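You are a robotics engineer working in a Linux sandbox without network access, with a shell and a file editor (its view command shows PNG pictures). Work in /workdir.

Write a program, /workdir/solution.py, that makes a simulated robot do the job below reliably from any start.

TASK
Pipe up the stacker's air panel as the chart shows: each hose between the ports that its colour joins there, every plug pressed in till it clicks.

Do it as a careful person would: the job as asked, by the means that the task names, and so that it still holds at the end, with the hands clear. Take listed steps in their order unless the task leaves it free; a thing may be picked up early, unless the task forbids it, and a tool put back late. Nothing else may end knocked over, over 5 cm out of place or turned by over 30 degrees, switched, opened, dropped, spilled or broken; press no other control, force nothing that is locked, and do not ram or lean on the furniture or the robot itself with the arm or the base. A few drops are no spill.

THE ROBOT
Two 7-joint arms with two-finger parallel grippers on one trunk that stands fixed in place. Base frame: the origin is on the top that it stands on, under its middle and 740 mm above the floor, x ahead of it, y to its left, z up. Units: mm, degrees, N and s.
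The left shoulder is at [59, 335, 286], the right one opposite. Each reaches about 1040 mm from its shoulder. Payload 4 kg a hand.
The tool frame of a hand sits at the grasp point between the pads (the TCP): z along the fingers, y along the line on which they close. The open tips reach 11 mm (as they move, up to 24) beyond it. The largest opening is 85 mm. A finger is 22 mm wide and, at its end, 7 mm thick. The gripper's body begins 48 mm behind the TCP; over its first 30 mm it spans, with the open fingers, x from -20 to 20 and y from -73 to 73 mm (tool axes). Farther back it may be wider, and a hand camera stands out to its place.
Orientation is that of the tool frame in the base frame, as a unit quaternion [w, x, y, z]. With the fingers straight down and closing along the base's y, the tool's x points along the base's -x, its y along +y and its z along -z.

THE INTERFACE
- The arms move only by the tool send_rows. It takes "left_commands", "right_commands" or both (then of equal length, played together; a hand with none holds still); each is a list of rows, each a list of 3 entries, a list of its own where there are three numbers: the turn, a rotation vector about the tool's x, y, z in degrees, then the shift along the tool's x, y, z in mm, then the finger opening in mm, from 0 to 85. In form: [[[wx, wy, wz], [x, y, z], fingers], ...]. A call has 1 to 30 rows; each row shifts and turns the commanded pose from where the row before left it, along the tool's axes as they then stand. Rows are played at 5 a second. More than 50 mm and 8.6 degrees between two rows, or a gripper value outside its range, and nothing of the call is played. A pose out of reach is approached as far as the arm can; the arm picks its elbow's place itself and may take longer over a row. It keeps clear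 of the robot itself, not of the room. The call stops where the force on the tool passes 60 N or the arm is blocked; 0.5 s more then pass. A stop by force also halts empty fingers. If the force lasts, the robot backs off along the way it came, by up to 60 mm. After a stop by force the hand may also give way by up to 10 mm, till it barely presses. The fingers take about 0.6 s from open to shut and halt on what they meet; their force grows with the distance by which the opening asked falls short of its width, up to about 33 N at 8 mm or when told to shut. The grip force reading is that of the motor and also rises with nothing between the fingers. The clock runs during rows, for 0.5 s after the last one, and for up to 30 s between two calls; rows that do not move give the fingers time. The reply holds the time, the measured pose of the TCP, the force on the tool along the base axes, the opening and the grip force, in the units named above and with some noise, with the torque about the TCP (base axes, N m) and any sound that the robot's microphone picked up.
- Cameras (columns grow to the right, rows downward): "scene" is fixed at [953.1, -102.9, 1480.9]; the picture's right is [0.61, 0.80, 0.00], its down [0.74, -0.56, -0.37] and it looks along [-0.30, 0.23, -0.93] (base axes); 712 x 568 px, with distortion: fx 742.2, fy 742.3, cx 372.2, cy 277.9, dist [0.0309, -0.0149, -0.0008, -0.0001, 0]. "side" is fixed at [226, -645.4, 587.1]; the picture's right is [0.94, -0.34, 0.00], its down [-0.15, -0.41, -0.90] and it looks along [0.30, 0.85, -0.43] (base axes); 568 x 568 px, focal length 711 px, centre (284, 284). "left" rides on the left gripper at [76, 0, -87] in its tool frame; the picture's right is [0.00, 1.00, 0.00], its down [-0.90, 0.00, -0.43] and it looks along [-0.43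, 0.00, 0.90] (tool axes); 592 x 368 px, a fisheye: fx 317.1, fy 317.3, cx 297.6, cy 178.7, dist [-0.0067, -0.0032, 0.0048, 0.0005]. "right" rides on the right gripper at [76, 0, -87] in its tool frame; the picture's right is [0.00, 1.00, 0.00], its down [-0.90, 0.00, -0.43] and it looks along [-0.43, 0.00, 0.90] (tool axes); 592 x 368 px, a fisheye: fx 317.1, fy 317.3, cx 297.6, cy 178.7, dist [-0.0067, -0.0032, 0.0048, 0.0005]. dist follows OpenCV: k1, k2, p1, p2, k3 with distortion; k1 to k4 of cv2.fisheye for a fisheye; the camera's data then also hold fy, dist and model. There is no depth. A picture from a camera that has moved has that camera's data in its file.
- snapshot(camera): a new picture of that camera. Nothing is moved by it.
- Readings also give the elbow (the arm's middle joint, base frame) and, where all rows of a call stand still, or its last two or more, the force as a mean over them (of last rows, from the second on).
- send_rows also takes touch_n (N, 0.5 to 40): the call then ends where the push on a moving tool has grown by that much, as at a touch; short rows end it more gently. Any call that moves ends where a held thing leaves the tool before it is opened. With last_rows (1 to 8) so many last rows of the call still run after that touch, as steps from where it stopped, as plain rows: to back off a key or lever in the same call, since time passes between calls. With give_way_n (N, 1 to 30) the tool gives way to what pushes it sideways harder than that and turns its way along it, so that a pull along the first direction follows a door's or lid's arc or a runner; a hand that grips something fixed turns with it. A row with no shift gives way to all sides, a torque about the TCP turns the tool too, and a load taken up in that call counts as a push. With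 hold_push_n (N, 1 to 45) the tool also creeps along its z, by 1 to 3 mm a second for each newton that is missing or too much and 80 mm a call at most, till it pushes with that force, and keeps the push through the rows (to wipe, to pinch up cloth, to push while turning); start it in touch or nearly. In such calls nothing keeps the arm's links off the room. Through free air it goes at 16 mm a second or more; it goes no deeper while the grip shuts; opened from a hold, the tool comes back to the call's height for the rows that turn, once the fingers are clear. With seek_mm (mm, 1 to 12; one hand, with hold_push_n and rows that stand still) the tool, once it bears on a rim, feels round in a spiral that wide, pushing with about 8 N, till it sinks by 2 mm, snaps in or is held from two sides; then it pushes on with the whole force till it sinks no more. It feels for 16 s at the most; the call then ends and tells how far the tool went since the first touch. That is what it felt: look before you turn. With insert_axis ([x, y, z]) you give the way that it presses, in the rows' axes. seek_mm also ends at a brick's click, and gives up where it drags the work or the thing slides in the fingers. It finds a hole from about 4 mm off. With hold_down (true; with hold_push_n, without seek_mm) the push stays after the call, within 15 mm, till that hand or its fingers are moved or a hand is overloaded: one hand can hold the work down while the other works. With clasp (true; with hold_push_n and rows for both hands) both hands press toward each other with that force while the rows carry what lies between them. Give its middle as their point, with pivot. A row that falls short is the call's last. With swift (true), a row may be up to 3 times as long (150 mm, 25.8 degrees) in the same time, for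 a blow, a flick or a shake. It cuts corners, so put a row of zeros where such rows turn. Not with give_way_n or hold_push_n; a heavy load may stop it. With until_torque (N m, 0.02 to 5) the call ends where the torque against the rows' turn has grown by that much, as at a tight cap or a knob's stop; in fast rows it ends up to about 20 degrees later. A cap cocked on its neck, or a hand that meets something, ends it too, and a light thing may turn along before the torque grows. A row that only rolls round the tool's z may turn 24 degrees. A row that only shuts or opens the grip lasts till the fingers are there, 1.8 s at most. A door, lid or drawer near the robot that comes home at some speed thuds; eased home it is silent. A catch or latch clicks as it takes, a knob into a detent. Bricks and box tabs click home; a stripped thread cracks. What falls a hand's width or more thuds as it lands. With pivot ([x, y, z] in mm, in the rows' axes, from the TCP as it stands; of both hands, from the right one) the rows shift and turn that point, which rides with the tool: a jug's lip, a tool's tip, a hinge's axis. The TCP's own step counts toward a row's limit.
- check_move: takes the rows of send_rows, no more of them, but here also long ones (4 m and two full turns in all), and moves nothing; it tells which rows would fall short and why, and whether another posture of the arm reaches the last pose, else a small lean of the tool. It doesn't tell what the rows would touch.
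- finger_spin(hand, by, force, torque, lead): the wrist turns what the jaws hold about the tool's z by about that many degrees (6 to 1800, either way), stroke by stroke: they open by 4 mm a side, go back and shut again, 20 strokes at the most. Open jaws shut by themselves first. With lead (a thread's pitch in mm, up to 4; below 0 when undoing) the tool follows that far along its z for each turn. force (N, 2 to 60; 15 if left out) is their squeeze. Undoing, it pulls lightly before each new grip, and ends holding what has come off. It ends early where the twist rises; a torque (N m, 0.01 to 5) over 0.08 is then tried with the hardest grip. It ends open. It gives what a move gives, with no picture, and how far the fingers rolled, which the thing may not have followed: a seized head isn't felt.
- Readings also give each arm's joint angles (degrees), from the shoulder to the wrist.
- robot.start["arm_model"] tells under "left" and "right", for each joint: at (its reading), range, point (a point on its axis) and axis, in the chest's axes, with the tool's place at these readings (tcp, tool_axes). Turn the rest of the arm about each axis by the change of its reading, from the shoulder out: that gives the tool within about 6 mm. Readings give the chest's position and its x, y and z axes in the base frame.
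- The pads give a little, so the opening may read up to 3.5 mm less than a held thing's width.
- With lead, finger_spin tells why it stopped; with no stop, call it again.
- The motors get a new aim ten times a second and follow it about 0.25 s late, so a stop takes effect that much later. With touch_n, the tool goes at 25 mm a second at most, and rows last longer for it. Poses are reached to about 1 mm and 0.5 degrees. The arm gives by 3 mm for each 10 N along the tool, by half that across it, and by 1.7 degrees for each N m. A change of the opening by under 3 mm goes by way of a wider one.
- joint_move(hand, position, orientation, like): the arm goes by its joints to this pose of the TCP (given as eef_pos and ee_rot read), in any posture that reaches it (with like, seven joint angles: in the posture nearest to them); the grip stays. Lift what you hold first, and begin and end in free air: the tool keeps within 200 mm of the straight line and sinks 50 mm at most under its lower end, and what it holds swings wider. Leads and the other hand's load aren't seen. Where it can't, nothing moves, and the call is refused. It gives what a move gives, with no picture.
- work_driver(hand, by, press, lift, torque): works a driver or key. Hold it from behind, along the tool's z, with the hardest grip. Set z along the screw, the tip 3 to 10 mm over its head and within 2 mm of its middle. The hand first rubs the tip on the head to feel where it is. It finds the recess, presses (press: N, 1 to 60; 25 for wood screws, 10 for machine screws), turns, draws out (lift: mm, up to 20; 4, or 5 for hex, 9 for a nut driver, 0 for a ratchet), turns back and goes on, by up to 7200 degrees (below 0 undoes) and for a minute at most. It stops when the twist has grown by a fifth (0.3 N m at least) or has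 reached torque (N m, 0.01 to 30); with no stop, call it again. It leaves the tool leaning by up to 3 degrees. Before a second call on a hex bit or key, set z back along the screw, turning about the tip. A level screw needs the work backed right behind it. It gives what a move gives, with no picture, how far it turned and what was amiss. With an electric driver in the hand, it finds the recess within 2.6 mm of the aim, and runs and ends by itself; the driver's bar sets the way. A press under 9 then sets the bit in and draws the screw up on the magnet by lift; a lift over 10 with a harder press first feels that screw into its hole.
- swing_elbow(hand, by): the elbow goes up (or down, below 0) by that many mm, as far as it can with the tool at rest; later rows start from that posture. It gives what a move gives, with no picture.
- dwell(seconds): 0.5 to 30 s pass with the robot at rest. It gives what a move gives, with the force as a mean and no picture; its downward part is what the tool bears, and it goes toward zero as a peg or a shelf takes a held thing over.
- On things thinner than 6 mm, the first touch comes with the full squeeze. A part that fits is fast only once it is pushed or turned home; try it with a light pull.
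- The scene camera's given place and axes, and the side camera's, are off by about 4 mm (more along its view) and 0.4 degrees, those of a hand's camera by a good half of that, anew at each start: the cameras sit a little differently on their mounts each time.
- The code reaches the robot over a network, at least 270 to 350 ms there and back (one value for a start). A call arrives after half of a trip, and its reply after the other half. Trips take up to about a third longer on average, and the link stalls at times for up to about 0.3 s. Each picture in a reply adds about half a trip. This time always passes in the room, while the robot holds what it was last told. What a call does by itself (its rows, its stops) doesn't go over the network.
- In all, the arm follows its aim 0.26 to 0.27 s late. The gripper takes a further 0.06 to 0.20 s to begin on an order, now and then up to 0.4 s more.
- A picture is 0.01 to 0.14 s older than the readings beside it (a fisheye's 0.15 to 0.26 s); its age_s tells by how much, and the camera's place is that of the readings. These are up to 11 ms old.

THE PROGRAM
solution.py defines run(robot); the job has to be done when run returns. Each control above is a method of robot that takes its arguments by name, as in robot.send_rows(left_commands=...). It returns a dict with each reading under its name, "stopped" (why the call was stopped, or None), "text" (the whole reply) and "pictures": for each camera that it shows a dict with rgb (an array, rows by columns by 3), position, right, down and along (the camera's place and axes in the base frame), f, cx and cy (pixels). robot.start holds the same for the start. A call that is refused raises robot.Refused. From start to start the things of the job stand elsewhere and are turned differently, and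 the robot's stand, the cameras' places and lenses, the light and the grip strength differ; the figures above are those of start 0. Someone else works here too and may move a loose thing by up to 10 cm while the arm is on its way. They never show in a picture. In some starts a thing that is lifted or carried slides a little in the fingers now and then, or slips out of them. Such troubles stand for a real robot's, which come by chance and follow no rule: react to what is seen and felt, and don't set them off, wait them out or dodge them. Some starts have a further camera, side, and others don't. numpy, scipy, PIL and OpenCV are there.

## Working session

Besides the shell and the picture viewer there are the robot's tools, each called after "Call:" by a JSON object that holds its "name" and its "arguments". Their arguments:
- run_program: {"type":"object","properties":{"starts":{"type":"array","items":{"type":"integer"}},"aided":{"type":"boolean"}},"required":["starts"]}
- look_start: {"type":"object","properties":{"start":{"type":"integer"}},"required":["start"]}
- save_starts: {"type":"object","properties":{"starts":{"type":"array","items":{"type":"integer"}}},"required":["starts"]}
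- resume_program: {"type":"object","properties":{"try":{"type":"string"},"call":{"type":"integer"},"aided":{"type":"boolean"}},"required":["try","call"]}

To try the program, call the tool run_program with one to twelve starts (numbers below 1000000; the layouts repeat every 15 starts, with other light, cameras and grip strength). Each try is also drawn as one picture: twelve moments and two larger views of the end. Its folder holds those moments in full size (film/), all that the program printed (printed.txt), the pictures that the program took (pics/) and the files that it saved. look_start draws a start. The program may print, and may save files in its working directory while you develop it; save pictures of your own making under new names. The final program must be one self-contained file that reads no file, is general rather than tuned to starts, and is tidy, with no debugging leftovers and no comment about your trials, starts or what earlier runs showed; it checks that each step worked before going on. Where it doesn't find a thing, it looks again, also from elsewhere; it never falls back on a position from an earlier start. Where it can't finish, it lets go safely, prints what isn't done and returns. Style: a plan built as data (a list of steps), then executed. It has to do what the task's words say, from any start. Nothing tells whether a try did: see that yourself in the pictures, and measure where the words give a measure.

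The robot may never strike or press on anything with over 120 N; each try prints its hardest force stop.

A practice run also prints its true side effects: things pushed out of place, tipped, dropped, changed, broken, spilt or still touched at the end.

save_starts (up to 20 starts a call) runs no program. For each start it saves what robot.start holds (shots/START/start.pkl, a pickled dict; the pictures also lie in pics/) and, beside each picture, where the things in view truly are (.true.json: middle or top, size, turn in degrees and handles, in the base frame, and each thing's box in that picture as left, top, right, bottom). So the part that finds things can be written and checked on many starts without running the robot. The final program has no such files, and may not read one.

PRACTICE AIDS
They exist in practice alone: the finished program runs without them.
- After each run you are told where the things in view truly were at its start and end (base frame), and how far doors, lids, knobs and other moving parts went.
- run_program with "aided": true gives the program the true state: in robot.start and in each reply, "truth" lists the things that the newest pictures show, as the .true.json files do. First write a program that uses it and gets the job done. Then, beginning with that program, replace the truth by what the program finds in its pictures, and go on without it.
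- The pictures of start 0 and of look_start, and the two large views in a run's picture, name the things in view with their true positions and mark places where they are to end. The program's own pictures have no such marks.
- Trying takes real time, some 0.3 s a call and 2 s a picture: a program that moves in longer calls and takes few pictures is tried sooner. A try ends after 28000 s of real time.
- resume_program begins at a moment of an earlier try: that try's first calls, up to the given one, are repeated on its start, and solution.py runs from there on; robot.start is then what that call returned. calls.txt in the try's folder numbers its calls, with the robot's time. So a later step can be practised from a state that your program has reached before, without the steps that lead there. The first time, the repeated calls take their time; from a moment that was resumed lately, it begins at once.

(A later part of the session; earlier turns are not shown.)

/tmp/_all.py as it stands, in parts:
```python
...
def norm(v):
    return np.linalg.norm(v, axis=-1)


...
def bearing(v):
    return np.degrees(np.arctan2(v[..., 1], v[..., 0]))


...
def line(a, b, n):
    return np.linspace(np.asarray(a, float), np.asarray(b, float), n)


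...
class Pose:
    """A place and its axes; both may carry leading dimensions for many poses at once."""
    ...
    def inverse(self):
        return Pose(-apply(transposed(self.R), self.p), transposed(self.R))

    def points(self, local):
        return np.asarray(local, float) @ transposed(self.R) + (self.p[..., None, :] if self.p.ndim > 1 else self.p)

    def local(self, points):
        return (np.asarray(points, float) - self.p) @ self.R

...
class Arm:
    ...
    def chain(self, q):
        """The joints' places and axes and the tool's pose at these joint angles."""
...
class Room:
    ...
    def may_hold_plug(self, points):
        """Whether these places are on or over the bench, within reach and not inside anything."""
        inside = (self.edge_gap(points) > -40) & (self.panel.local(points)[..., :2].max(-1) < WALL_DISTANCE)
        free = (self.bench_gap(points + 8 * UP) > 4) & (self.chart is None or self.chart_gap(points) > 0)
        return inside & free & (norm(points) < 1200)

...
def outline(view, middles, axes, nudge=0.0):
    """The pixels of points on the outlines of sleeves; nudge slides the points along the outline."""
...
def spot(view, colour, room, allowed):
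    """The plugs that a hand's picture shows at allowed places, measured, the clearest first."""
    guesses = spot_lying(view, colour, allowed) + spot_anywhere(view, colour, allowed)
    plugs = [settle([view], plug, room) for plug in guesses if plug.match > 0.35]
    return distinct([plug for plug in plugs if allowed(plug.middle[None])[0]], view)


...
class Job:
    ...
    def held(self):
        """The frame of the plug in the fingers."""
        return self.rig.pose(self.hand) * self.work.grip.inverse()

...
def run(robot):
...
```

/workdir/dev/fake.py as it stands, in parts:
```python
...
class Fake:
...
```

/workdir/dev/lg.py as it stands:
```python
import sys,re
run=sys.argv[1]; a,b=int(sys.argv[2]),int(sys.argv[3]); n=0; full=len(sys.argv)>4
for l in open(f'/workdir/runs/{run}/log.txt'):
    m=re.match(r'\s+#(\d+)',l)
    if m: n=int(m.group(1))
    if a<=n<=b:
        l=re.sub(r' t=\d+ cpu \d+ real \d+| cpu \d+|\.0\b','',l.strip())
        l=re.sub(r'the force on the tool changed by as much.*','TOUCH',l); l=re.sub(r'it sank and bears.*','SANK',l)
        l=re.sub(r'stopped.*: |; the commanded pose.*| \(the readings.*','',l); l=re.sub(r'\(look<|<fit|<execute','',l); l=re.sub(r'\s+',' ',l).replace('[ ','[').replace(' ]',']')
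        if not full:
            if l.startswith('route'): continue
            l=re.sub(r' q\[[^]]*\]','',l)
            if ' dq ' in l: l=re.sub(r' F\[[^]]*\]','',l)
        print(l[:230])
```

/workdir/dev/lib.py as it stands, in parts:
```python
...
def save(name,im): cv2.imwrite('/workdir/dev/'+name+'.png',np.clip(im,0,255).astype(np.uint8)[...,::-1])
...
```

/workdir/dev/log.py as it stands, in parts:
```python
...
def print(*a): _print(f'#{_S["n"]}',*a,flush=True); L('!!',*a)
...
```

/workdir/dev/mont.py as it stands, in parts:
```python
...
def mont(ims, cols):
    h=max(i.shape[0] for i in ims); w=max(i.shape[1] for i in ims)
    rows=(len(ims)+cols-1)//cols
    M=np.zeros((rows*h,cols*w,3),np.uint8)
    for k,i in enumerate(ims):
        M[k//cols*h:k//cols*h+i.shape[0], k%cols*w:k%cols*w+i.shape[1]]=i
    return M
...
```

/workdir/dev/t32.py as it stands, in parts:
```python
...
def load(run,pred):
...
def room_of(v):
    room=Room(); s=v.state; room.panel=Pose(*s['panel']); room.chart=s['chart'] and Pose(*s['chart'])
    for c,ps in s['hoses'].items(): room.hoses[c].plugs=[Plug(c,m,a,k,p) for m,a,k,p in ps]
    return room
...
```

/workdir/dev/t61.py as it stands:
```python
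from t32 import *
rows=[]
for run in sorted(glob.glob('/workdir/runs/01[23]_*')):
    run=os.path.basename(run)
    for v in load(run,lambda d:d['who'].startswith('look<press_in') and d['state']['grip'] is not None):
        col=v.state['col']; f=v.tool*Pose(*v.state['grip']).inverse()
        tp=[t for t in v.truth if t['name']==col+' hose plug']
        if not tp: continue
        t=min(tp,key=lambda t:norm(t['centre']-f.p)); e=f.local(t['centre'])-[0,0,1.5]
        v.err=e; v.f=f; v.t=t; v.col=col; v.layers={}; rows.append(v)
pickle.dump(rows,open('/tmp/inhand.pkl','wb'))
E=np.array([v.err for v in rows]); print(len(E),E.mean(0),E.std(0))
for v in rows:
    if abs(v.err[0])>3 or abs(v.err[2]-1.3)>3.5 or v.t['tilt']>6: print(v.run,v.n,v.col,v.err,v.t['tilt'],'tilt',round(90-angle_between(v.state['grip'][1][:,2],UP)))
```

```bash
cd /workdir/dev; cat src/40_view.py | sed -n 1,110p; cat > t62.py <<'E'
from lib import *
rows=pickle.load(open('/tmp/inhand.pkl','rb'))
sel=[v for v in rows if abs(v.err[0])>5 or abs(v.err[2]-1.3)>5 or v.t['tilt']>10]+rows[:40:8]
ims=[]
for v in sel[:12]:
    im=cv2.resize(v.raw[110:300,200:395],None,fx=2,fy=2,interpolation=cv2.INTER_CUBIC)
    for p in outline(v,v.f.p,v.f.R[:,2]): cv2.circle(im,tuple(np.rint((p-[200,110])*2+.5).astype(int).tolist()),1,(255,0,255),-1)
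    ims.append(cv2.putText(im,f"{v.run[-2:]} {v.n} {v.err.round(0)} {v.t['tilt']}",(4,14),0,.5,(255,0,255),1))
save('m1',cv2.resize(mont(ims,4),None,fx=.8,fy=.8))
E
python3 t62.py
```

```text
# ---------------------------------------------------------------- pictures

class Mount:
    """What is learnt about one camera: how it really sits, and the colour it gives the bench."""

    def __init__(self, spread):
        self.spread = np.array(spread, float)
        self.tints = []
        self.learn(np.zeros(6))

    def learn(self, error):
        self.error, self.correction = error, small_pose(error)


class View:
    """One picture with the geometry of its camera."""

    def __init__(self, picture, mount, tool=None, opening=None):
        self.mount, self.tool, self.opening = mount, tool, opening
        u, _, v = np.linalg.svd(np.array([picture["right"], picture["down"], picture["along"]], float).T)
        self.given = Pose(np.array(picture["position"], float), u @ v)
        self.f = np.array([picture["f"], picture.get("fy", picture["f"])], float)
        self.centre = np.array([picture["cx"], picture["cy"]], float)
        self.k = np.array(picture.get("dist", np.zeros(5)), float)
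        self.fisheye = picture.get("model") == "fisheye"
        rgb = np.asarray(picture["rgb"], np.float32)
        self.rgb = rgb / self._bench_colour(rgb)
        self.layers = {}
        self.free = self._past_fingers()

    def _bench_colour(self, rgb):
        pixels = rgb[::3, ::3].reshape(-1, 3) + 1
        grey = pixels.mean(1)
        pale = np.ptp(pixels, axis=1) < 0.4 * grey
        low, high = np.percentile(grey[pale], (60, 95))
        colour = np.median(pixels[pale & (grey >= low) & (grey <= high)], 0)
        self.mount.tints.append(colour / colour.mean())
        return (np.median(self.mount.tints, 0) * colour.mean()).astype(np.float32)

    def _past_fingers(self):
        """One where the picture shows the room, zero where it shows the hand that carries the camera."""
        free = np.ones(self.rgb.shape[:2], np.float32)
        if self.tool is not None:
            h, tip = self.opening / 2, finger_reach(self.opening)
            parts = ([(11, h, tip), (11, h + 8, tip), (11, h, tip - 38), (11, h + 15, tip - 38), (11, h + 12, tip - 14)],
                     [(20, h + 2, tip - 40), (14, h + 38, tip - 48), (14, h / 2 + 56, -84), (20, 6, -84)],
                     [(30, 0, -70), (30, 30, -70), (30, 0, -80), (30, 30, -80)])
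            for corners, side in itertools.product(parts, (1, -1)):
                points = self.tool.points([(x * s, y * side, z) for x, y, z in corners for s in (1, -1)])
                cv2.fillConvexPoly(free, cv2.convexHull(self.project(points).round().astype(np.int32)), 0)
        return free

    @property
    def pose(self):
        return self.given * self.mount.correction

    def _distort(self, n):
        k, x, y = self.k, n[..., :1], n[..., 1:]
        r2 = x * x + y * y
        if self.fisheye:
            return n * (1 + r2 * (k[0] + r2 * (k[1] + r2 * (k[2] + r2 * k[3]))))
        skew = np.concatenate([2 * k[2] * x * y + k[3] * (r2 + 2 * x * x), k[2] * (r2 + 2 * y * y) + 2 * k[3] * x * y], -1)
        return n * (1 + r2 * (k[0] + r2 * (k[1] + r2 * k[4]))) + skew

    def project(self, points, pose=None):
        c = (pose or self.pose).local(points)
        if self.fisheye:
            r = np.hypot(c[..., :1], c[..., 1:2]) + 1e-9
            n = c[..., :2] / r * np.minimum(np.arctan2(r, c[..., 2:]), 1.6)
        else:
            n = np.clip(c[..., :2] / np.maximum(c[..., 2:], 1), -1.5, 1.5)
        return self._distort(n) * self.f + self.centre

    def rays(self, pixels):
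        seen = (np.asarray(pixels, float) - self.centre) / self.f
        n = seen.copy()
        for _ in range(6):
            n += seen - self._distort(n)
        r = norm(n)[..., None] + 1e-9
        c = np.concatenate([n * np.sin(r) / r, np.cos(r)] if self.fisheye else [n, np.ones_like(r)], -1)
        return unit(c) @ self.pose.R.T

    def on_level(self, pixels, z):
        """Where these pixels' rays meet the level z."""
        rays, eye = self.rays(pixels), self.pose.p
        return eye + rays * (z - eye[2]) / np.minimum(rays[..., 2:], -1e-3)

    def shows(self, points):
        return self.sample(self.free, points) > 0.99

    def sample(self, layer, points):
        """The layer's values at the places where these points show."""
        return values_at(layer, self.project(points))

    def pixel_size(self, points):
        """How many mm a pixel spans at these points."""
        return norm(points - self.given.p) / self.f[0]

    def layer(self, colour):
        """How much each pixel looks like this colour, from 0 to 1."""
        if colour not in self.layers:
            self.layers[colour] = likeness(self.rgb, colour) * self.free
        return self.layers[colour]


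def values_at(layer, pixels, blend=cv2.INTER_LINEAR):
    """A layer's values at these pixels; zero outside the picture."""
    flat = pixels.astype(np.float32).reshape(-1, 2)
    values = cv2.remap(layer, np.resize(flat, (-(-len(flat) // 1024), 1024, 2)), None, blend)
    return values.reshape((-1,) + layer.shape[2:])[:len(flat)].reshape(pixels.shape[:-1] + layer.shape[2:])Traceback (most recent call last):
  File "/workdir/dev/t62.py", line 7, in <module>
    for p in outline(v,v.f.p,v.f.R[:,2]): cv2.circle(im,tuple(np.rint((p-[200,110])*2+.5).astype(int).tolist()),1,(255,0,255),-1)
             ~~~~~~~^^^^^^^^^^^^^^^^^^^^
  File "/tmp/_all.py", line 883, in outline
    return view.project(middles + np.concatenate([sides, ends], -2))
           ~~~~~~~~~~~~^^^^^^^^^^^^^^^^^^^^^^^^^^^^^^^^^^^^^^^^^^^^^
  File "/tmp/_all.py", line 659, in project
    return self._distort(n) * self.f + self.centre
           ~~~~~~~~~~~~~~~~~^~~~~~~~
TypeError: unsupported operand type(s) for *: 'float' and 'Pose'
```

View /workdir/dev/m1.png

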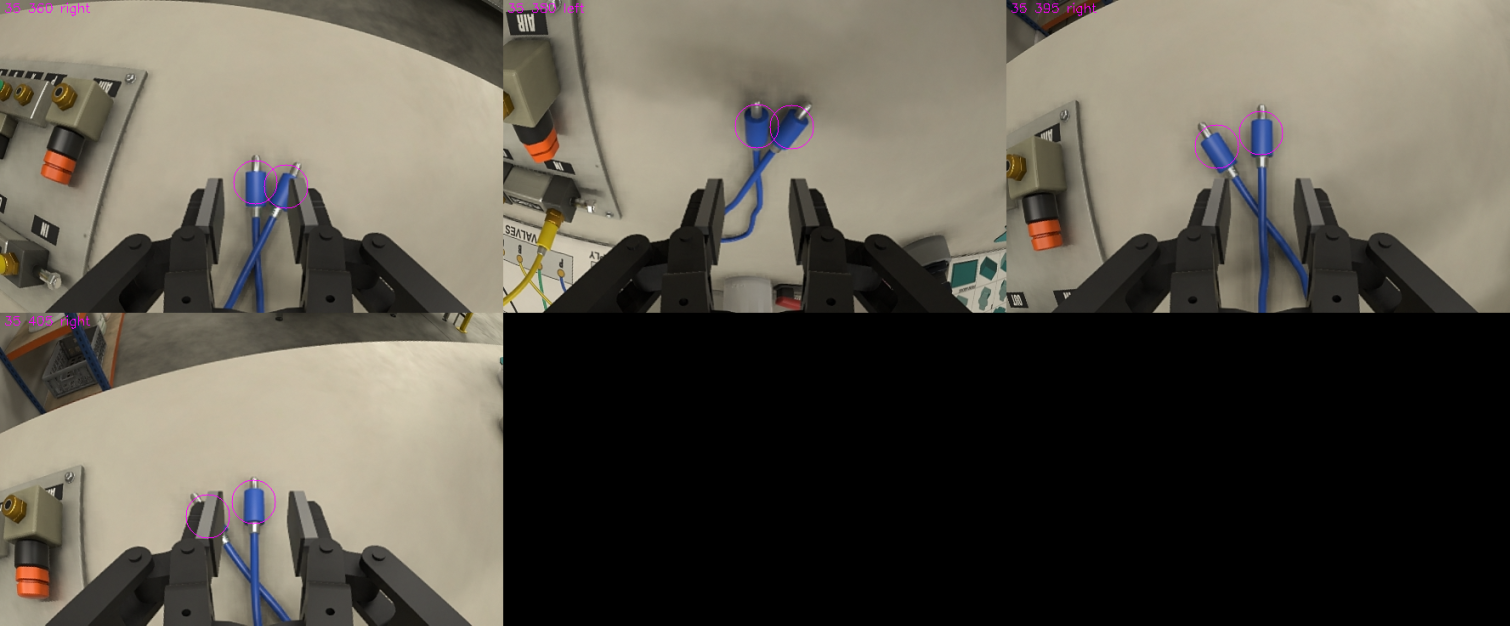

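```bash
cd /workdir/dev; sed -i 's/v\.f=f;/v.fr=f;/' t61.py; sed -i 's/v\.f\.p/v.fr.p/; s/v\.f\.R/v.fr.R/' t62.py; export OMP_NUM_THREADS=1 OPENBLAS_NUM_THREADS=1; python3 t61.py | head -1; python3 t62.py
```

```text
252 [-0.06 -0.    0.9 ] [1.22 0.37 1.26]
```

View /workdir/dev/m1.png

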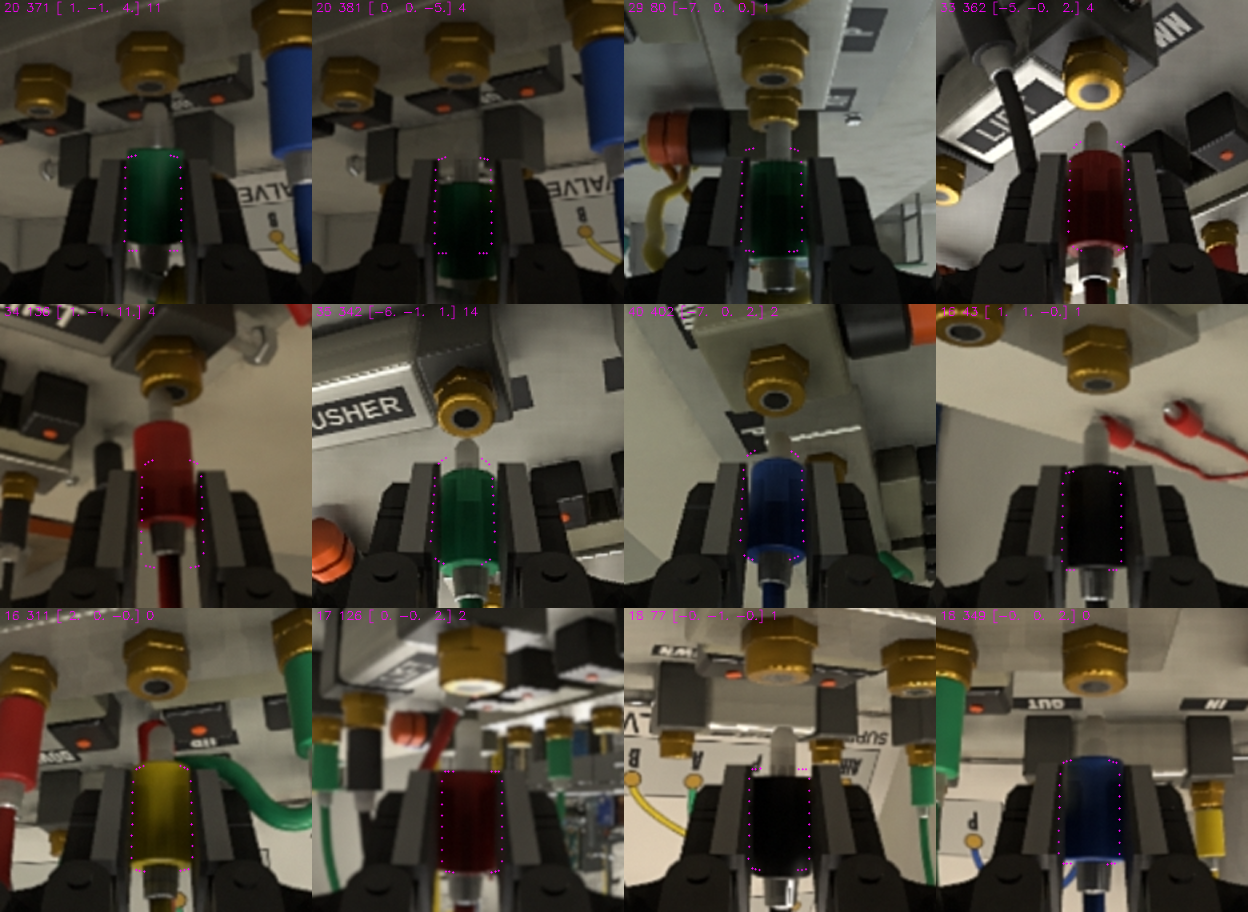

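```bash
cd /workdir/dev; for a in "012_start29 80 90" "013_start33 362 370" "013_start35 342 350" "013_start40 402 415" "013_start34 136 143"; do echo "-- $a"; python3 lg.py $a | grep -v "look\|^miss\|refresh\|in-hand" | cut -c1-150; done
```

```text
-- 012_start29 80 90
seat tool z [291.3 510.2 73.2]
#81 l rows 2 touch=8 p[290.8 510.4 88.8] F[0. -0.6 -0.7] w15.6
#82 l rows 7 touch=5 p[291.1 510.8 84.5] F[-0.9 -0.6 0.5] w15.6 TOUCH
#83 l rows 4 hold_=16 seek_=5 p[290.5 517.3 69.4] F[-0.4 -0.6 7.8] w15.6 snap [[-0.9, 6.4, -14.8]] SANK
#84 l rows 5 hold_=2 p[290.5 517.3 69.4] F[-0.2 0.4 2.1] w15.6
#85 l rows 1 p[290.2 517.1 68.4] F[0. -0. 0.7] w31.5
#86 l rows 6 p[291. 566.5 111.8] F[0.3 -0.1 -0.4] w31.5
== fit yellow
#89 l dq 5 p[367. 334.6 305.2] w31.5
#90 l dq 1 p[202.2 222.6 69.8] w31.5
-- 013_start33 362 370
seat tool z [132.7 641.7 88.7]
#363 l rows 2 touch=8 p[132.6 641.9 105.3] F[0.2 0.1 -0.3] w15.8
#364 l rows 7 touch=5 p[132.5 641.2 102.3] F[0.2 0.2 1.] w15.8 TOUCH
#365 l rows 4 hold_=16 seek_=5 p[128.5 647.1 88.9] F[-0.5 -0.2 7.8] w15.8 snap [[-3.8, 5.7, -13.3]] SANK
#366 l rows 4 hold_=2 p[128.4 647.2 88.8] F[-0.1 -0.5 2.5] w15.8
#367 l rows 1 p[128.4 647.2 87.6] F[-0.1 0. 1.] w32.1
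#368 l rows 7 touch=7 p[106.4 669.4 151.3] F[1. -0.3 0.1] w32.1
== check
-- 013_start35 342 350
seat tool z [502.1 385.5 89.1]
#343 l rows 2 touch=8 p[501.1 384.5 104.7] F[0.8 0.7 -0.7] w16
#344 l rows 7 touch=5 p[501.9 385.5 98.4] F[0.7 -0.5 -1.2] w16 TOUCH
#345 l rows 4 hold_=16 seek_=5 p[499.4 386.9 94.] F[-0.4 0.5 7.8] w15.3 [[-2.7, 1.3, -3.8]]
#346 l rows 4 hold_=22 seek_=5 p[497.4 390.8 88.2] F[2.5 -0.2 7.9] w15.3 snap [[-2, 3.8, -5.8]] SANK
#347 l rows 4 hold_=2 p[497.4 390.9 88.2] F[-2. 0.2 3.3] w15.3
#348 l rows 1 p[497.7 390.7 87.] F[-0.3 0.2 0.8] w32.4
#349 l rows 9 touch=7 p[483.5 413.3 172.9] F[-0.5 0. 1.] w32.4
-- 013_start40 402 415
seat tool z [527.1 192.9 93.3]
#403 l rows 2 touch=8 p[526.7 193.5 110.6] F[-0.6 0.1 -0.8] w16
#404 l rows 8 touch=5 p[527.4 192.6 107.6] F[0.7 0.4 -0.4] w16 TOUCH
#405 l rows 4 hold_=16 seek_=5 p[531.2 197.8 104.9] F[0. 0.2 7.5] w15.7 [[3.3, 5.5, -2.5]]
#406 l rows 4 hold_=22 seek_=5 p[531.9 204.8 89.9] F[0.7 1.1 8.] w15.7 [[0.6, 6.7, -14.8]] SANK
#407 l rows 4 hold_=28 p[534.9 205.5 88.3] F[-1.9 4.5 22.1] w15.8
#408 l rows 4 hold_=2 p[534.4 206.3 88.7] F[3.8 1.5 2.7] w15.8
grip higher
#409 l rows 1 p[532.4 205.3 88.3] F[1.1 0.8 1.6] w22.8
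#410 l rows 7 touch=8 p[525.9 192.8 99.3] F[0. 0.1 0.] w22.8
#411 l rows 1 p[526. 193.1 99.5] F[0.2 -0.1 -0.2] w0
#412 l rows 4 hold_=2 p[526.4 193.2 95.9] F[0.1 -0.4 0.1] w0
#413 l rows 1 p[526.3 193.2 95.9] F[0.1 -0.1 -0.1] w31.8
#414 l rows 9 touch=7 p[492.9 172.7 176.] F[0.1 -0.9 0.3] w31.8
!! fit the blue hose: the blue plug isn't in AIR
== fit blue 2
-- 013_start34 136 143
seat tool z [603.1 495.4 87.8]
#137 l rows 3 touch=8 p[602.6 495.4 110.4] F[0.3 0.4 0.8] w16.1 TOUCH
#138 l rows 10 touch=5 p[602.3 496.2 110.5] F[-0.6 -0.2 0.9] w16.1 TOUCH
#139 l rows 4 hold_=16 seek_=5 p[607.7 494.1 102.2] F[-0. -0.4 7.8] w15.8 [[4.5, -2.1, -8]] SANK
#140 l rows 4 hold_=22 seek_=5 p[605.7 498.7 97.8] F[-1.2 0.1 7.8] w16 [[-1.7, 4.6, -4.1]]
#141 l rows 4 hold_=28 seek_=5 p[602.9 491.9 87.8] F[-1.1 -1.9 9.3] w16 snap [[-2.9, -6.7, -10]] SANK
#142 l rows 4 hold_=2 p[602.8 491.9 87.8] F[-0.6 0.2 2.2] w16
#143 l rows 1 p[602.8 490.7 86.4] F[-0.3 0.1 0.8] w31.8
```

```bash
cd /workdir/dev; cat > t63.py <<'E'
from t32 import *
N=0
for run in sorted(glob.glob('/workdir/runs/013_*')):
    run=os.path.basename(run); V=load(run,lambda d:d['who'].startswith(('look<press_in<seat_first','look<hanging')))
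    hang=[]; prev=None
    for v in V:
        if v.state['grip'] is None: continue
        room=room_of(v); col=v.state['col']; held=(v.tool*Pose(*v.state['grip']).inverse()).p
        t=[t for t in v.truth if t['name']==col+' hose plug' and norm(t['centre']-held)>20]
        if not t: continue
        rel=t[0]['centre']-held
        if 'hanging' in v.who: hang.append(f"h{held[2]:.0f} r{norm(rel[:2]):.0f} z{rel[2]:.0f} az{bearing(rel):.0f}"); continue
        N+=1
        if t[0]['tilt']>15 or t[0]['centre'][2]>40 or not 55<norm(rel[:2])<95:
            P=spot(v,col,room,lambda p:(norm(p-held)>25)&(norm(p-held)<200)&room.may_hold_plug(p)&(p[...,2]>-25))
            print(run[-2:],v.n,col,hang[-1:],'landed',room.panel.local(t[0]['centre']).round(),f"r{norm(rel[:2]):.0f} az{bearing(rel):.0f} tilt",t[0]['tilt'],'| seen',[(round(float(p.match),2),int(norm(p.middle-t[0]['centre']))) for p in P[:2]])
        hang=[]
print(N)
E
export OMP_NUM_THREADS=1 OPENBLAS_NUM_THREADS=1; time python3 t63.py
```

```text
31 188 red ['h221 r98 z-168 az-27'] landed [129.  51.  32.] r103 az-26 tilt 10 | seen [(0.96, 3)]
34 50 black ['h281 r32 z-8 az-84'] landed [ 71. -25.  77.] r32 az-83 tilt 28 | seen [(0.28, 4)]
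34 136 red ['h371 r43 z-162 az130'] landed [117. 189.  29.] r44 az105 tilt 35 | seen [(0.98, 2)]
35 129 red ['h372 r84 z-117 az-28'] landed [97. 77. 43.] r74 az-44 tilt 5 | seen [(0.87, 3)]
40 296 green ['h281 r21 z-206 az29'] landed [ 8. 19. 54.] r57 az66 tilt 37 | seen [(0.17, 88)]
42 56 black ['h282 r99 z-166 az59'] landed [185.  32.  24.] r100 az63 tilt 8 | seen [(0.79, 2), (0.21, 178)]
42 291 green ['h282 r16 z-197 az27'] landed [ 8. 31. 54.] r60 az75 tilt 6 | seen [(0.2, 87)]
61
real	0m19.650s
user	0m17.971s
sys	0m1.524s
```

```bash
cd /workdir/dev; python3 lg.py 013_start40 276 296 | grep -v "^miss\|in-hand" | cut -c1-140; python3 lg.py 013_start42 274 291 | grep -v "^miss\|in-hand\|refresh" | cut -c1-140; cat v1.py
```

```text
#276 l dq 1 p[482.4 -225.7 232.5] w31.6
#277 l dq 0 p[552. -49.7 306.4] w31.6
#278 l dq 0 p[379.8 146.5 87.4] w31.6
#279 look left refresh<g) true [([446, 141, 8], 128, 90), ([419, 175, 8], 127, 90)]
refresh [415.8 173.5 8.5] ax[79 61 -1] m1.15 v3f err[-2. -0.6 0.5] tilt 90/90
#280 l rows 6 touch=12 p[394.4 157.9 43.8] F[-1.1 -0.3 -0.2] w31.6
#281 l rows 6 touch=6 p[404.8 162.8 24.1] F[0.3 -0.4 -0.4] w31.6
#282 l rows 1 p[404.7 162.8 24.1] F[0.2 0.1 -0.1] w16.1
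#283 look left take<seat_first) true [([446, 141, 8], 128, 90), ([419, 174, 8], 127, 90)]
#284 l rows 9 p[401.7 165.1 149.3] F[0. -0.5 0.1] w16.1
#285 l dq 1 p[627.8 271.4 296.6] w16.1
#286 r rows 0 p[450.3 -511.2 399.5] F[-0. 0.2 -0.1] w31.5
#287 look left hanging<g) true [([643, 297, 75], -131, 22), ([624, 287, 278], 16, 2)]
#288 r rows 0 p[450.4 -511.1 399.5] F[-0.1 0. 0.] w31.5
#289 look left hanging<g) true [([643, 297, 75], -131, 22), ([624, 287, 278], 16, 2)]
hanging None true rel [19.2 10.6 -206.2] az 29
turn True A from -125 bend -102 finish 3.7
#290 l dq 1 p[627.2 271.5 296.7] w16.1
#291 r rows 0 p[450.3 -511.2 399.5] F[-0. -0.2 0.] w31.5
#292 look left hanging<g) true [([643, 297, 75], -128, 22), ([624, 287, 278], 12, 1)]
#293 r rows 0 p[450.4 -511.2 399.5] F[0.2 -0.1 0.] w31.5
#294 look left hanging<g) true [([643, 297, 75], -128, 22), ([624, 287, 278], 12, 1)]
hanging None true rel [18.6 10.1 -206.4] az 29
turn False A from -125 bend -102 finish 3.7
#295 l rows 17 p[627.3 270.6 100.6] F[-1.1 0.3 0.8] w16.1
#296 look left press_in<seat_first) true [([648, 338, 54], 5, 37), ([625, 286, 82], 11, 2)]
seat tool z [627.1 271.4 76.9]
#274 l dq 3 p[493.6 -280.8 291.1] w32.6
#275 l dq 0 p[584.4 -243.8 362.7] w32.6
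#276 l dq 1 p[658. -31.8 241.9] w32.6
#277 l dq 3 p[376.3 117.6 64.3] w32.6
#279 l rows 7 touch=12 p[397.8 152.2 35.5] F[0.1 0.6 0.9] w32.6
#280 l rows 6 touch=6 p[407.5 166.2 23.7] F[-0.4 0.3 -0.1] w32.6
#281 l rows 1 p[407.4 165.8 23.8] F[-0.1 0.1 -0.1] w16
#282 look left take<seat_first) true [([457, 156, 8], 148, 90), ([417, 181, 8], 147, 90)]
#283 l rows 9 p[406.2 165.6 148.3] F[-0.1 0. 0.5] w16
#284 l dq 2 p[405.9 165.4 198.1] w16
#285 l dq 4 p[629.6 272.6 297.9] w16
#286 r rows 0 p[449.9 -511.5 399.8] F[0.1 0.1 -0.1] w32.3
#287 look left hanging<g) true [([640, 295, 85], -123, 22), ([626, 287, 281], 12, 1)]
#288 r rows 0 p[449.9 -511.5 399.8] F[-0.2 0. 0.2] w32.3
#289 look left hanging<g) true [([640, 295, 85], -123, 22), ([626, 287, 281], 12, 1)]
hanging None true rel [14.4 7.2 -196.] az 26
turn False A from -120 bend -102 finish 4.8
#290 l rows 17 p[629.1 273.6 101.5] F[-1. 0.1 0.2] w16
#291 look left press_in<seat_first) true [([641, 347, 54], -34, 6), ([625, 288, 84], 12, 1)]
seat tool z [629.6 272.6 78.4]
# v1.py run:n,n ... : crops round the true loose plugs (circled) of the current colour; add 'f' for full pictures
from t32 import *
ims=[]; full=sys.argv[1]=='f'
for run,ns in [a.split(':') for a in sys.argv[1+full:]]:
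    ns=[int(x) for x in ns.split(',')]
    run=sorted(glob.glob(f'/workdir/runs/*_start{run}'))[-1].split('/')[-1]
    for v in load(run,lambda d:d['n'] in ns):
        im=v.raw.copy(); col=v.state['col']; room=room_of(v)
        T=[t for t in v.truth or [] if t['name']==f'{col} hose plug']
        for t in T: cv2.circle(im,tuple(int(x) for x in v.project(np.array(t['centre'],float))),26,(255,0,255),1)
        if v.cam=='scene': im=im[60:428,60:652].copy()
        ims.append(cv2.putText(im,f"{run[-2:]} {v.n} {v.cam}",(4,14),0,.5,(255,0,255),1))
save('m1',cv2.resize(mont(ims,3 if len(ims)<=9 else 4),None,fx=.85,fy=.85,interpolation=cv2.INTER_AREA))
```

```bash
cd /workdir/dev; python3 v1.py 40:283,287,296 42:282,287,291
```

```text
(no output)
```

View /workdir/dev/m1.png

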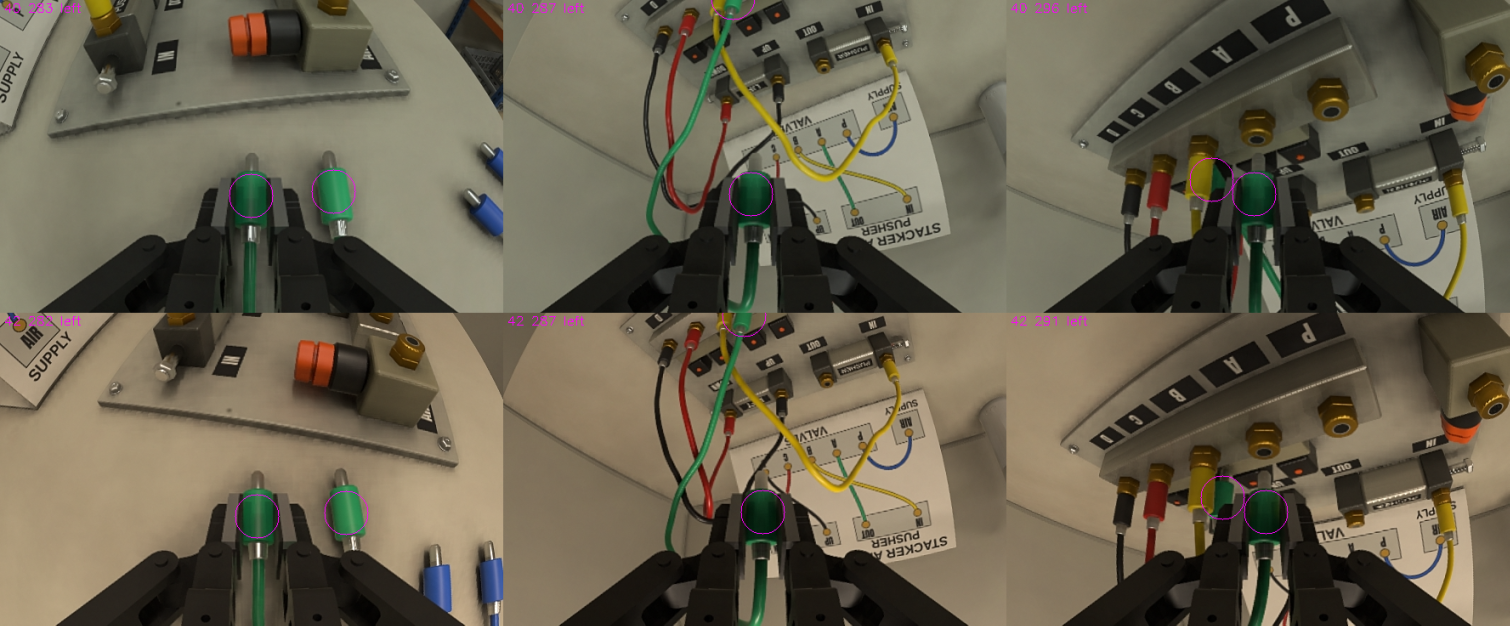

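```bash
cd /workdir/dev; cat > t64.py <<'E'
from t32 import *
import re
from fake import Fake
arms=Fake(0).arms
for run in sorted(glob.glob('/workdir/runs/01[23]_*')):
    run=os.path.basename(run); V=load(run,lambda d:d['who'].startswith(('look<take<seat_first','look<hanging')))
    Q={}
    for l in open(f'/workdir/runs/{run}/log.txt'):
        m=re.match(r'\s+#(\d+) t=\S+ cpu \S+ real \S+ ([lr]) (dq|rows) (\d+).* q\[([^]]*)\]',l)
        if m and not(m[3]=='rows' and m[4]=='0'): Q[int(m[1])]=(m[2],np.array(m[5].split(),float))
    for a,b in zip(V,V[1:]):
        if 'take' not in a.who or 'hanging' not in b.who or b.state['grip'] is None: continue
        col=a.state['col']; G=Pose(*a.state['grip']).inverse(); f0=a.tool*G; held=b.tool*G
        t0=[t for t in a.truth if t['name']==col+' hose plug' and norm(t['centre']-f0.p)>12]
        t=[t for t in b.truth if t['name']==col+' hose plug' and norm(t['centre']-held.p)>20]
        if not t or not t0: continue
        side=np.sign(f0.local(t0[0]['centre'])[1]); qs=[q for n,(h,q) in Q.items() if a.n<n<b.n and h==a.cam[0]]
        F=arms[a.cam].chain(np.concatenate([line(x,y,12) for x,y in zip(qs,qs[1:])]))[2]*G
        up=side*F.R[:,2,1]; loc=held.local(t[0]['centre']); k=up.argmax()
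        odd=not(60<norm(loc[:2])<100 and 85<loc[2]<140 and loc[1]*side>0)
        if odd or up.max()>.35: print(run[-2:],a.n,col[:3],f"side-up max {up.max():.2f} (x up {F.R[k,2,0]:.2f} nip {F.R[k,2,2]:.2f}) min {up.min():.2f} xup min {F.R[:,2,0].min():.2f} | other x {loc[0]:.0f} side {loc[1]*side:.0f} below {loc[2]:.0f}",'ODD' if odd else '')
E
export OMP_NUM_THREADS=1 OPENBLAS_NUM_THREADS=1; time python3 t64.py
```

```text
16 38 bla side-up max 0.38 (x up 0.67 nip -0.63) min 0.00 xup min -0.01 | other x -17 side 81 below 115 
16 127 red side-up max 0.53 (x up 0.66 nip -0.53) min -0.01 xup min 0.00 | other x -56 side 121 below 107 ODD
16 205 gre side-up max 0.82 (x up 0.48 nip -0.31) min -0.00 xup min 0.00 | other x -14 side 74 below 111 
17 121 red side-up max 0.70 (x up 0.50 nip -0.51) min -0.00 xup min -0.01 | other x -54 side 1 below 180 ODD
17 177 yel side-up max 0.89 (x up 0.31 nip -0.34) min -0.11 xup min -0.02 | other x -66 side 55 below 107 
17 218 blu side-up max 0.79 (x up 0.33 nip -0.52) min 0.00 xup min -0.04 | other x -23 side 79 below 120 
18 133 red side-up max 0.96 (x up 0.09 nip 0.26) min -0.00 xup min -0.49 | other x -65 side 82 below 102 ODD
18 184 red side-up max 0.42 (x up 0.49 nip -0.77) min -0.01 xup min 0.00 | other x -42 side 80 below 112 
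18 278 yel side-up max 0.90 (x up 0.31 nip -0.29) min -0.02 xup min -0.15 | other x 43 side -85 below 74 ODD
18 326 blu side-up max 0.71 (x up 0.54 nip -0.46) min -0.01 xup min -0.01 | other x -24 side 72 below 78 ODD
19 23 bla side-up max 0.01 (x up 1.00 nip 0.03) min -0.57 xup min -0.01 | other x -5 side -79 below 112 ODD
19 196 yel side-up max 0.48 (x up 0.59 nip -0.65) min -0.01 xup min -0.01 | other x -27 side 77 below 117 
19 229 gre side-up max 0.78 (x up 0.45 nip -0.43) min -0.01 xup min -0.04 | other x -16 side 77 below 107 
20 40 bla side-up max 0.75 (x up 0.46 nip -0.48) min -0.01 xup min -0.01 | other x -33 side 79 below 119 
20 169 yel side-up max 0.54 (x up 0.60 nip -0.59) min -0.00 xup min 0.01 | other x -21 side 76 below 119 
20 212 gre side-up max 0.01 (x up -0.01 nip -1.00) min -0.70 xup min -0.01 | other x -9 side -36 below 99 ODD
20 307 blu side-up max 0.59 (x up 0.59 nip -0.55) min -0.00 xup min -0.00 | other x 120 side 13 below 182 ODD
22 39 bla side-up max 0.43 (x up 0.57 nip -0.70) min -0.01 xup min -0.00 | other x -23 side 70 below 123 
22 97 red side-up max 0.80 (x up 0.50 nip -0.33) min 0.00 xup min 0.01 | other x 3 side -35 below 14 ODD
22 186 yel side-up max 0.62 (x up 0.54 nip -0.56) min -0.02 xup min -0.01 | other x -17 side 80 below 114 
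22 231 gre side-up max 0.77 (x up 0.49 nip -0.40) min -0.00 xup min -0.00 | other x -24 side 74 below 107 
23 45 bla side-up max 0.69 (x up 0.58 nip -0.44) min -0.00 xup min 0.00 | other x -36 side 71 below 112 
23 139 red side-up max 0.67 (x up 0.50 nip -0.54) min -0.00 xup min -0.00 | other x -56 side 20 below 145 ODD
23 293 gre side-up max 0.16 (x up 0.58 nip -0.80) min -0.01 xup min 0.00 | other x -40 side -78 below 153 ODD
23 347 blu side-up max 0.01 (x up 1.00 nip 0.00) min -0.58 xup min -0.01 | other x 24 side -24 below 181 ODD
25 119 red side-up max 0.51 (x up 0.66 nip -0.56) min -0.02 xup min 0.01 | other x -86 side -10 below 143 ODD
25 190 yel side-up max 0.60 (x up 0.56 nip -0.57) min -0.01 xup min 0.01 | other x -21 side 74 below 115 
25 237 gre side-up max 0.78 (x up 0.48 nip -0.40) min -0.01 xup min -0.01 | other x -54 side -42 below 158 ODD
25 291 blu side-up max 0.45 (x up 0.41 nip -0.79) min -0.03 xup min 0.01 | other x -6 side 82 below 122 
25 333 blu side-up max -0.01 (x up -0.02 nip -1.00) min -0.55 xup min -0.02 | other x 1 side 84 below 179 ODD
26 48 bla side-up max 0.37 (x up 0.61 nip -0.70) min 0.01 xup min -0.00 | other x -12 side 58 below 116 ODD
26 146 yel side-up max 0.59 (x up 0.59 nip -0.55) min -0.01 xup min -0.01 | other x -19 side 79 below 112 
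26 201 gre side-up max 0.02 (x up -0.00 nip -1.00) min -0.72 xup min -0.00 | other x -21 side -92 below 122 ODD
26 254 blu side-up max 0.75 (x up 0.44 nip -0.49) min -0.00 xup min -0.01 | other x -51 side 6 below 116 ODD
27 94 bla side-up max 0.65 (x up 0.48 nip -0.59) min -0.02 xup min -0.03 | other x 16 side -30 below 23 ODD
27 172 red side-up max 0.41 (x up 0.70 nip -0.59) min -0.01 xup min -0.01 | other x -0 side 33 below 107 ODD
27 224 yel side-up max 0.62 (x up 0.57 nip -0.54) min 0.01 xup min -0.00 | other x -17 side 64 below 115 
28 63 yel side-up max 0.89 (x up 0.25 nip -0.38) min -0.00 xup min -0.16 | other x -112 side 28 below 226 ODD
28 188 blu side-up max 0.71 (x up 0.51 nip -0.48) min -0.00 xup min 0.00 | other x -4 side 84 below 111 
29 21 gre side-up max -0.00 (x up 0.00 nip -1.00) min -0.24 xup min 0.00 | other x -70 side 171 below 189 ODD
29 102 yel side-up max 0.62 (x up 0.48 nip -0.62) min 0.00 xup min 0.00 | other x -67 side -0 below 96 ODD
29 198 blu side-up max 0.63 (x up 0.62 nip -0.46) min -0.01 xup min -0.01 | other x 47 side -31 below 124 ODD
29 245 bla side-up max 0.73 (x up 0.56 nip -0.39) min -0.02 xup min 0.01 | other x -23 side 86 below 130 
29 299 red side-up max 0.66 (x up 0.56 nip -0.49) min -0.01 xup min 0.01 | other x -38 side 80 below 120 
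30 86 red side-up max 0.59 (x up 0.53 nip -0.60) min -0.00 xup min -0.00 | other x -14 side 78 below 110 
30 178 bla side-up max 0.46 (x up 0.65 nip -0.61) min 0.00 xup min -0.00 | other x -78 side -51 below 144 ODD
30 234 yel side-up max 0.72 (x up 0.49 nip -0.49) min -0.00 xup min -0.00 | other x -16 side 79 below 117 
30 288 gre side-up max 0.72 (x up 0.39 nip -0.57) min -0.01 xup min -0.00 | other x -11 side 78 below 106 
31 51 bla side-up max 0.50 (x up 0.63 nip -0.59) min -0.00 xup min -0.01 | other x -34 side 77 below 118 
31 100 red side-up max 0.44 (x up 0.67 nip -0.60) min -0.00 xup min -0.00 | other x -50 side 71 below 122 
31 169 red side-up max 0.01 (x up 0.13 nip -0.99) min -0.64 xup min -0.00 | other x -32 side 95 below 166 ODD
31 264 gre side-up max 0.82 (x up 0.43 nip -0.37) min 0.01 xup min -0.01 | other x -32 side 70 below 105 
32 234 red side-up max 0.61 (x up 0.57 nip -0.55) min 0.00 xup min -0.00 | other x -83 side 34 below 134 
33 139 blu side-up max -0.00 (x up -0.01 nip -1.00) min -0.44 xup min -0.01 | other x -13 side 62 below 76 ODD
33 329 red side-up max 0.62 (x up 0.60 nip -0.51) min 0.00 xup min 0.01 | other x -15 side 78 below 113 
34 39 bla side-up max 0.00 (x up -0.01 nip -1.00) min -0.64 xup min -0.01 | other x -3 side 32 below 8 ODD
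34 127 red side-up max 0.02 (x up 1.00 nip -0.01) min -0.02 xup min -0.00 | other x 31 side -24 below 162 ODD
34 245 yel side-up max 0.55 (x up 0.56 nip -0.61) min -0.01 xup min -0.00 | other x -16 side 80 below 117 
34 300 gre side-up max 0.64 (x up 0.57 nip -0.52) min -0.14 xup min -0.02 | other x -33 side 75 below 112 
35 56 bla side-up max 0.47 (x up 0.68 nip -0.56) min 0.00 xup min 0.00 | other x 41 side 72 below 117 
35 113 red side-up max 0.65 (x up 0.56 nip -0.51) min -0.01 xup min -0.00 | other x -44 side 71 below 116 
35 242 yel side-up max 0.69 (x up 0.50 nip -0.52) min -0.01 xup min -0.00 | other x -20 side 79 below 116 
35 305 gre side-up max -0.00 (x up 1.00 nip -0.02) min -0.56 xup min 0.00 | other x -22 side -73 below 103 ODD
35 409 blu side-up max 0.08 (x up 0.82 nip -0.57) min -0.00 xup min -0.01 | other x -9 side -81 below 116 ODD
36 212 gre side-up max 0.74 (x up 0.37 nip -0.56) min -0.01 xup min -0.02 | other x -13 side 78 below 105 
39 23 gre side-up max 0.96 (x up 0.08 nip -0.26) min 0.00 xup min -0.22 | other x -29 side 74 below 106 
39 75 yel side-up max 0.48 (x up 0.41 nip -0.78) min -0.00 xup min 0.00 | other x -32 side 77 below 120 
39 133 blu side-up max 0.77 (x up 0.40 nip -0.49) min 0.00 xup min -0.04 | other x -20 side 80 below 112 
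40 37 bla side-up max 0.92 (x up 0.26 nip -0.28) min -0.01 xup min -0.08 | other x -85 side -15 below 110 ODD
40 216 yel side-up max 0.83 (x up 0.42 nip -0.38) min -0.01 xup min 0.03 | other x -51 side 67 below 121 
40 283 gre side-up max 0.82 (x up 0.34 nip -0.46) min -0.00 xup min -0.06 | other x -6 side -21 below 207 ODD
41 281 gre side-up max 0.77 (x up 0.60 nip -0.22) min -0.15 xup min -0.01 | other x -29 side -76 below 112 ODD
42 39 bla side-up max 0.81 (x up 0.50 nip -0.30) min -0.01 xup min -0.11 | other x -59 side 79 below 166 ODD
42 217 yel side-up max 0.86 (x up 0.43 nip -0.29) min -0.00 xup min -0.01 | other x -48 side 73 below 119 
42 282 gre side-up max 0.75 (x up 0.50 nip -0.43) min -0.01 xup min -0.02 | other x -3 side -15 below 197 ODD
43 179 bla side-up max 0.68 (x up 0.51 nip -0.53) min 0.00 xup min 0.00 | other x -35 side 76 below 120 
43 249 red side-up max 0.54 (x up 0.53 nip -0.66) min 0.01 xup min -0.00 | other x -16 side 79 below 111 
real	0m14.843s
user	0m13.632s
sys	0m0.883s
```

```bash
cd /workdir/dev; cat > t65.py <<'E'
from t32 import *
from t60 import job_at
for run in sorted(glob.glob('/workdir/runs/013_*'))[int(sys.argv[1])::2]:
    run=os.path.basename(run); V=load(run,lambda d:d['who'].startswith(('look<press_in<seat_first','look<hanging')))
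    out=[]
    for a,v in zip(V,V[1:]):
        if v.state['grip'] is None or 'hanging' not in a.who or 'hanging' in v.who: continue
        s=''
        for w in (a,v):
            room=room_of(w); col=w.state['col']; held=(w.tool*Pose(*w.state['grip']).inverse()).p
            t=[t for t in w.truth if t['name']==col+' hose plug' and norm(t['centre']-held)>20]
            def allowed(points):
                away = points - held
                if w is a: return (np.abs(norm(away[..., :2]) - 90) < 60) & (away[..., 2] < -60) & (away[..., 2] > -200)
                return (np.abs(norm(away[..., :2]) - 90) < 60) & (points[...,2]>0)&(points[...,2]<90)& room.may_hold_plug(points)
            P=spot(w,col,room,allowed)
            s+=' '+(f"{P[0].match:.2f}/{norm(P[0].middle-t[0]['centre']) if t else -1:.0f}" if P else '-')
        out.append(f"{v.n}{col[:3]}{s}")
    print(run[-2:],' | '.join(out))
E
export OMP_NUM_THREADS=1 OPENBLAS_NUM_THREADS=1; python3 t65.py 0 > a.txt & python3 t65.py 1 > b.txt; wait; sort a.txt b.txt
```

```text
30 97red 0.70/4 0.81/3 | 187bla - 0.10/105 | 250yel 0.75/4 0.93/4 | 308gre 0.81/1 0.67/5 | 361blu 0.85/3 0.92/3
31 59bla 0.95/3 0.84/3 | 109red 0.73/5 0.48/5 | 188red 0.64/3 0.96/3 | 278gre 0.85/4 0.82/4 | 338yel 0.81/5 0.96/6 | 394blu 0.86/2 0.96/3
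32 35gre 0.79/2 0.84/3 | 93yel 0.80/2 0.79/2 | 140blu 0.88/4 0.98/3 | 193bla 0.71/3 0.82/3 | 251red 0.34/23 0.83/3
33 32gre 0.77/3 0.82/2 | 101yel 0.71/3 0.83/3 | 153blu 0.91/2 0.92/5 | 214bla 0.49/4 0.50/3 | 339red 0.85/2 0.92/3
34 50bla 0.10/123 0.21/34 | 136red 0.07/156 0.98/2 | 258yel 0.89/6 0.94/4 | 309gre 0.87/2 0.78/4 | 365blu 0.88/6 0.90/3
35 64bla 0.20/11 0.96/3 | 129red 0.89/3 0.87/3 | 252yel 0.93/4 0.92/3 | 320gre 0.99/2 0.96/2 | 423blu 0.90/5 0.95/5
36 45bla 0.87/4 0.74/3 | 99red 0.75/5 0.86/3 | 177yel 0.88/7 0.89/3 | 226gre 0.94/3 0.76/4 | 276blu 0.95/5 0.91/2
39 39gre 0.71/4 0.77/4 | 95yel 0.77/4 0.75/3 | 141blu 0.88/3 0.80/2 | 191bla 0.62/2 0.80/2 | 238red 0.67/3 0.80/3
40 58bla 0.75/3 0.32/114 | 134red - 0.98/3 | 239yel 0.83/4 0.87/3 | 296gre - - | 381blu 0.85/4 0.96/3
41 61bla 0.12/85 0.43/8 | 168red 0.56/5 0.46/16 | 235yel 0.75/3 0.79/2 | 302gre 0.75/3 0.91/5 | 364blu 0.80/3 0.88/3
42 56bla 0.07/4 0.79/3 | 134red 0.79/2 0.88/4 | 233yel 0.83/2 0.78/3 | 291gre - 0.20/30 | 407blu 0.86/7 0.94/3
43 43gre 0.83/2 0.93/3 | 92yel 0.70/3 0.74/3 | 139blu 0.95/3 0.97/3 | 193bla 0.81/4 0.85/3 | 258red 0.80/3 0.84/3
```

```bash
cd /workdir/dev; grep -H " pop" ../runs/01[23]_*/log.txt | sed 's/.*runs.//; s/log.txt://; s/q\[[^]]*\]//; s/t=.* real [0-9]*//' | cut -c1-170; cat ed1.py | head -20; python3 lg.py 013_start42 300 372 | grep "pop\|!!\|==\|check\|second_plug\|shifting" | cut -c1-160
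```

```text
012_start17/   #301  l dq 1  p[226.7 337.8 184.2]  F[0.6 0.1 1. ] w31.3 pop  
012_start17/   #318  l dq 2  p[260.6 355.7 295.2]  F[ 0.3  1.  -2.3] w32.5 pop  
012_start17/   #319  l dq 21  p[212.4 526.9 278.2]  F[-1.2  1.2  0.8] w31.8 pop  the arm was blocked; the commanded pose is now the measured one
012_start19/   #176  l dq 30  p[586.2 347.7 118.6]  F[7.2 8.8 4.1] w26.9 pop  the arm was blocked; the commanded pose is now the measured one
012_start20/   #294  l dq 18  p[528.9 230.2  79.3]  F[ 1.2 15.6 -7.2] w33.5 pop  the force on the tool passed its limit at 71 N (the readings are from 
012_start20/   #296  l dq 2  p[521.1 184.  130.3]  F[-1.4  1.8 -1.2] w30.0 pop, pop  
012_start20/   #347  l dq 0  p[400.9 239.8  94.5]  F[ 0.2  0.3 -1.3] w32.2 pop  
012_start23/   #335  l dq 16  p[562.6 242.8  93.6]  F[ 0.7  9.6 -4.3] w31.5 pop  the arm was blocked; the commanded pose is now the measured one
012_start23/   #337  l dq 1  p[550.8 193.2 135.4]  F[-4.1  1.4  1.9] w31.5 pop  
012_start25/   #137  l dq 3  p[571.4 387.9 360. ]  F[ 0.8 -0.3 -0.3] w32.1 pop  
012_start25/   #538  l dq 26  p[508.3 301.9 140.8]  F[12.3  6.9 -7.8] w26.4 pop  the force on the tool passed its limit at 64 N (the readings are from 
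012_start25/   #539  l dq 3  p[447.6 212.8 325.5]  F[ 0.  -1.4  0.2] w27.4 pop, pop, thud  
012_start26/   #244  l dq 2  p[511.9 234.  139.8]  F[ 0.5 10.  -2.3] w31.9 pop  
012_start26/   #247  l dq 2  p[486.2  66.   86.9]  F[-0.1  0.7 -0.3] w30.7 pop  
012_start26/   #392  l dq 2  p[634.3 199.5  89.9]  F[ 0.6 -0.5  0.6] w31.8 pop  
013_start42/   #358  l rows 20  p[574.4 295.8  78.7]  F[-0.4  0.  -0.1] w15.9 pop  
import re
def sub(f,a,b,n=1):
    p='/workdir/dev/src/'+f+'.py'; s=open(p).read(); assert s.count(a)>=1,(f,a[:60]); assert n==0 or s.count(a)==n,(f,a[:60],s.count(a)); open(p,'w').write(s.replace(a,b))
def between(f,a,b,new):
    p='/workdir/dev/src/'+f+'.py'; s=open(p).read(); i=s.index(a); j=s.index(b,i) if b else len(s); open(p,'w').write(s[:i]+new+s[j:])
second_plug None
shifting green left cost 43 tilt 55 plug [-6.7 33. 53.6] x-from 70 grip [14.5 0. -54.6] -> [-96.7 51.5 31.] dir -115
second_plug green left cost 29.8 tilt 45 plug [-65.8 37.1 31.5] x-from -168 -> OUT from 60 bend 0 top 239
!! fit the green hose: carrying the green plug failed: TOUCH
#358 l rows 20 p[574.4 295.8 78.7] F[-0.4 0. -0.1] w15.9 pop
== fit green 2
== check
checked {'blue': 0, 'green': 1, 'yellow': 1, 'red': 2, 'black': 2}
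second_plug green left cost 20.6 tilt 45 plug [-68.4 39.9 30.7] x-from -164 -> OUT from -165 bend 0 top 115
```

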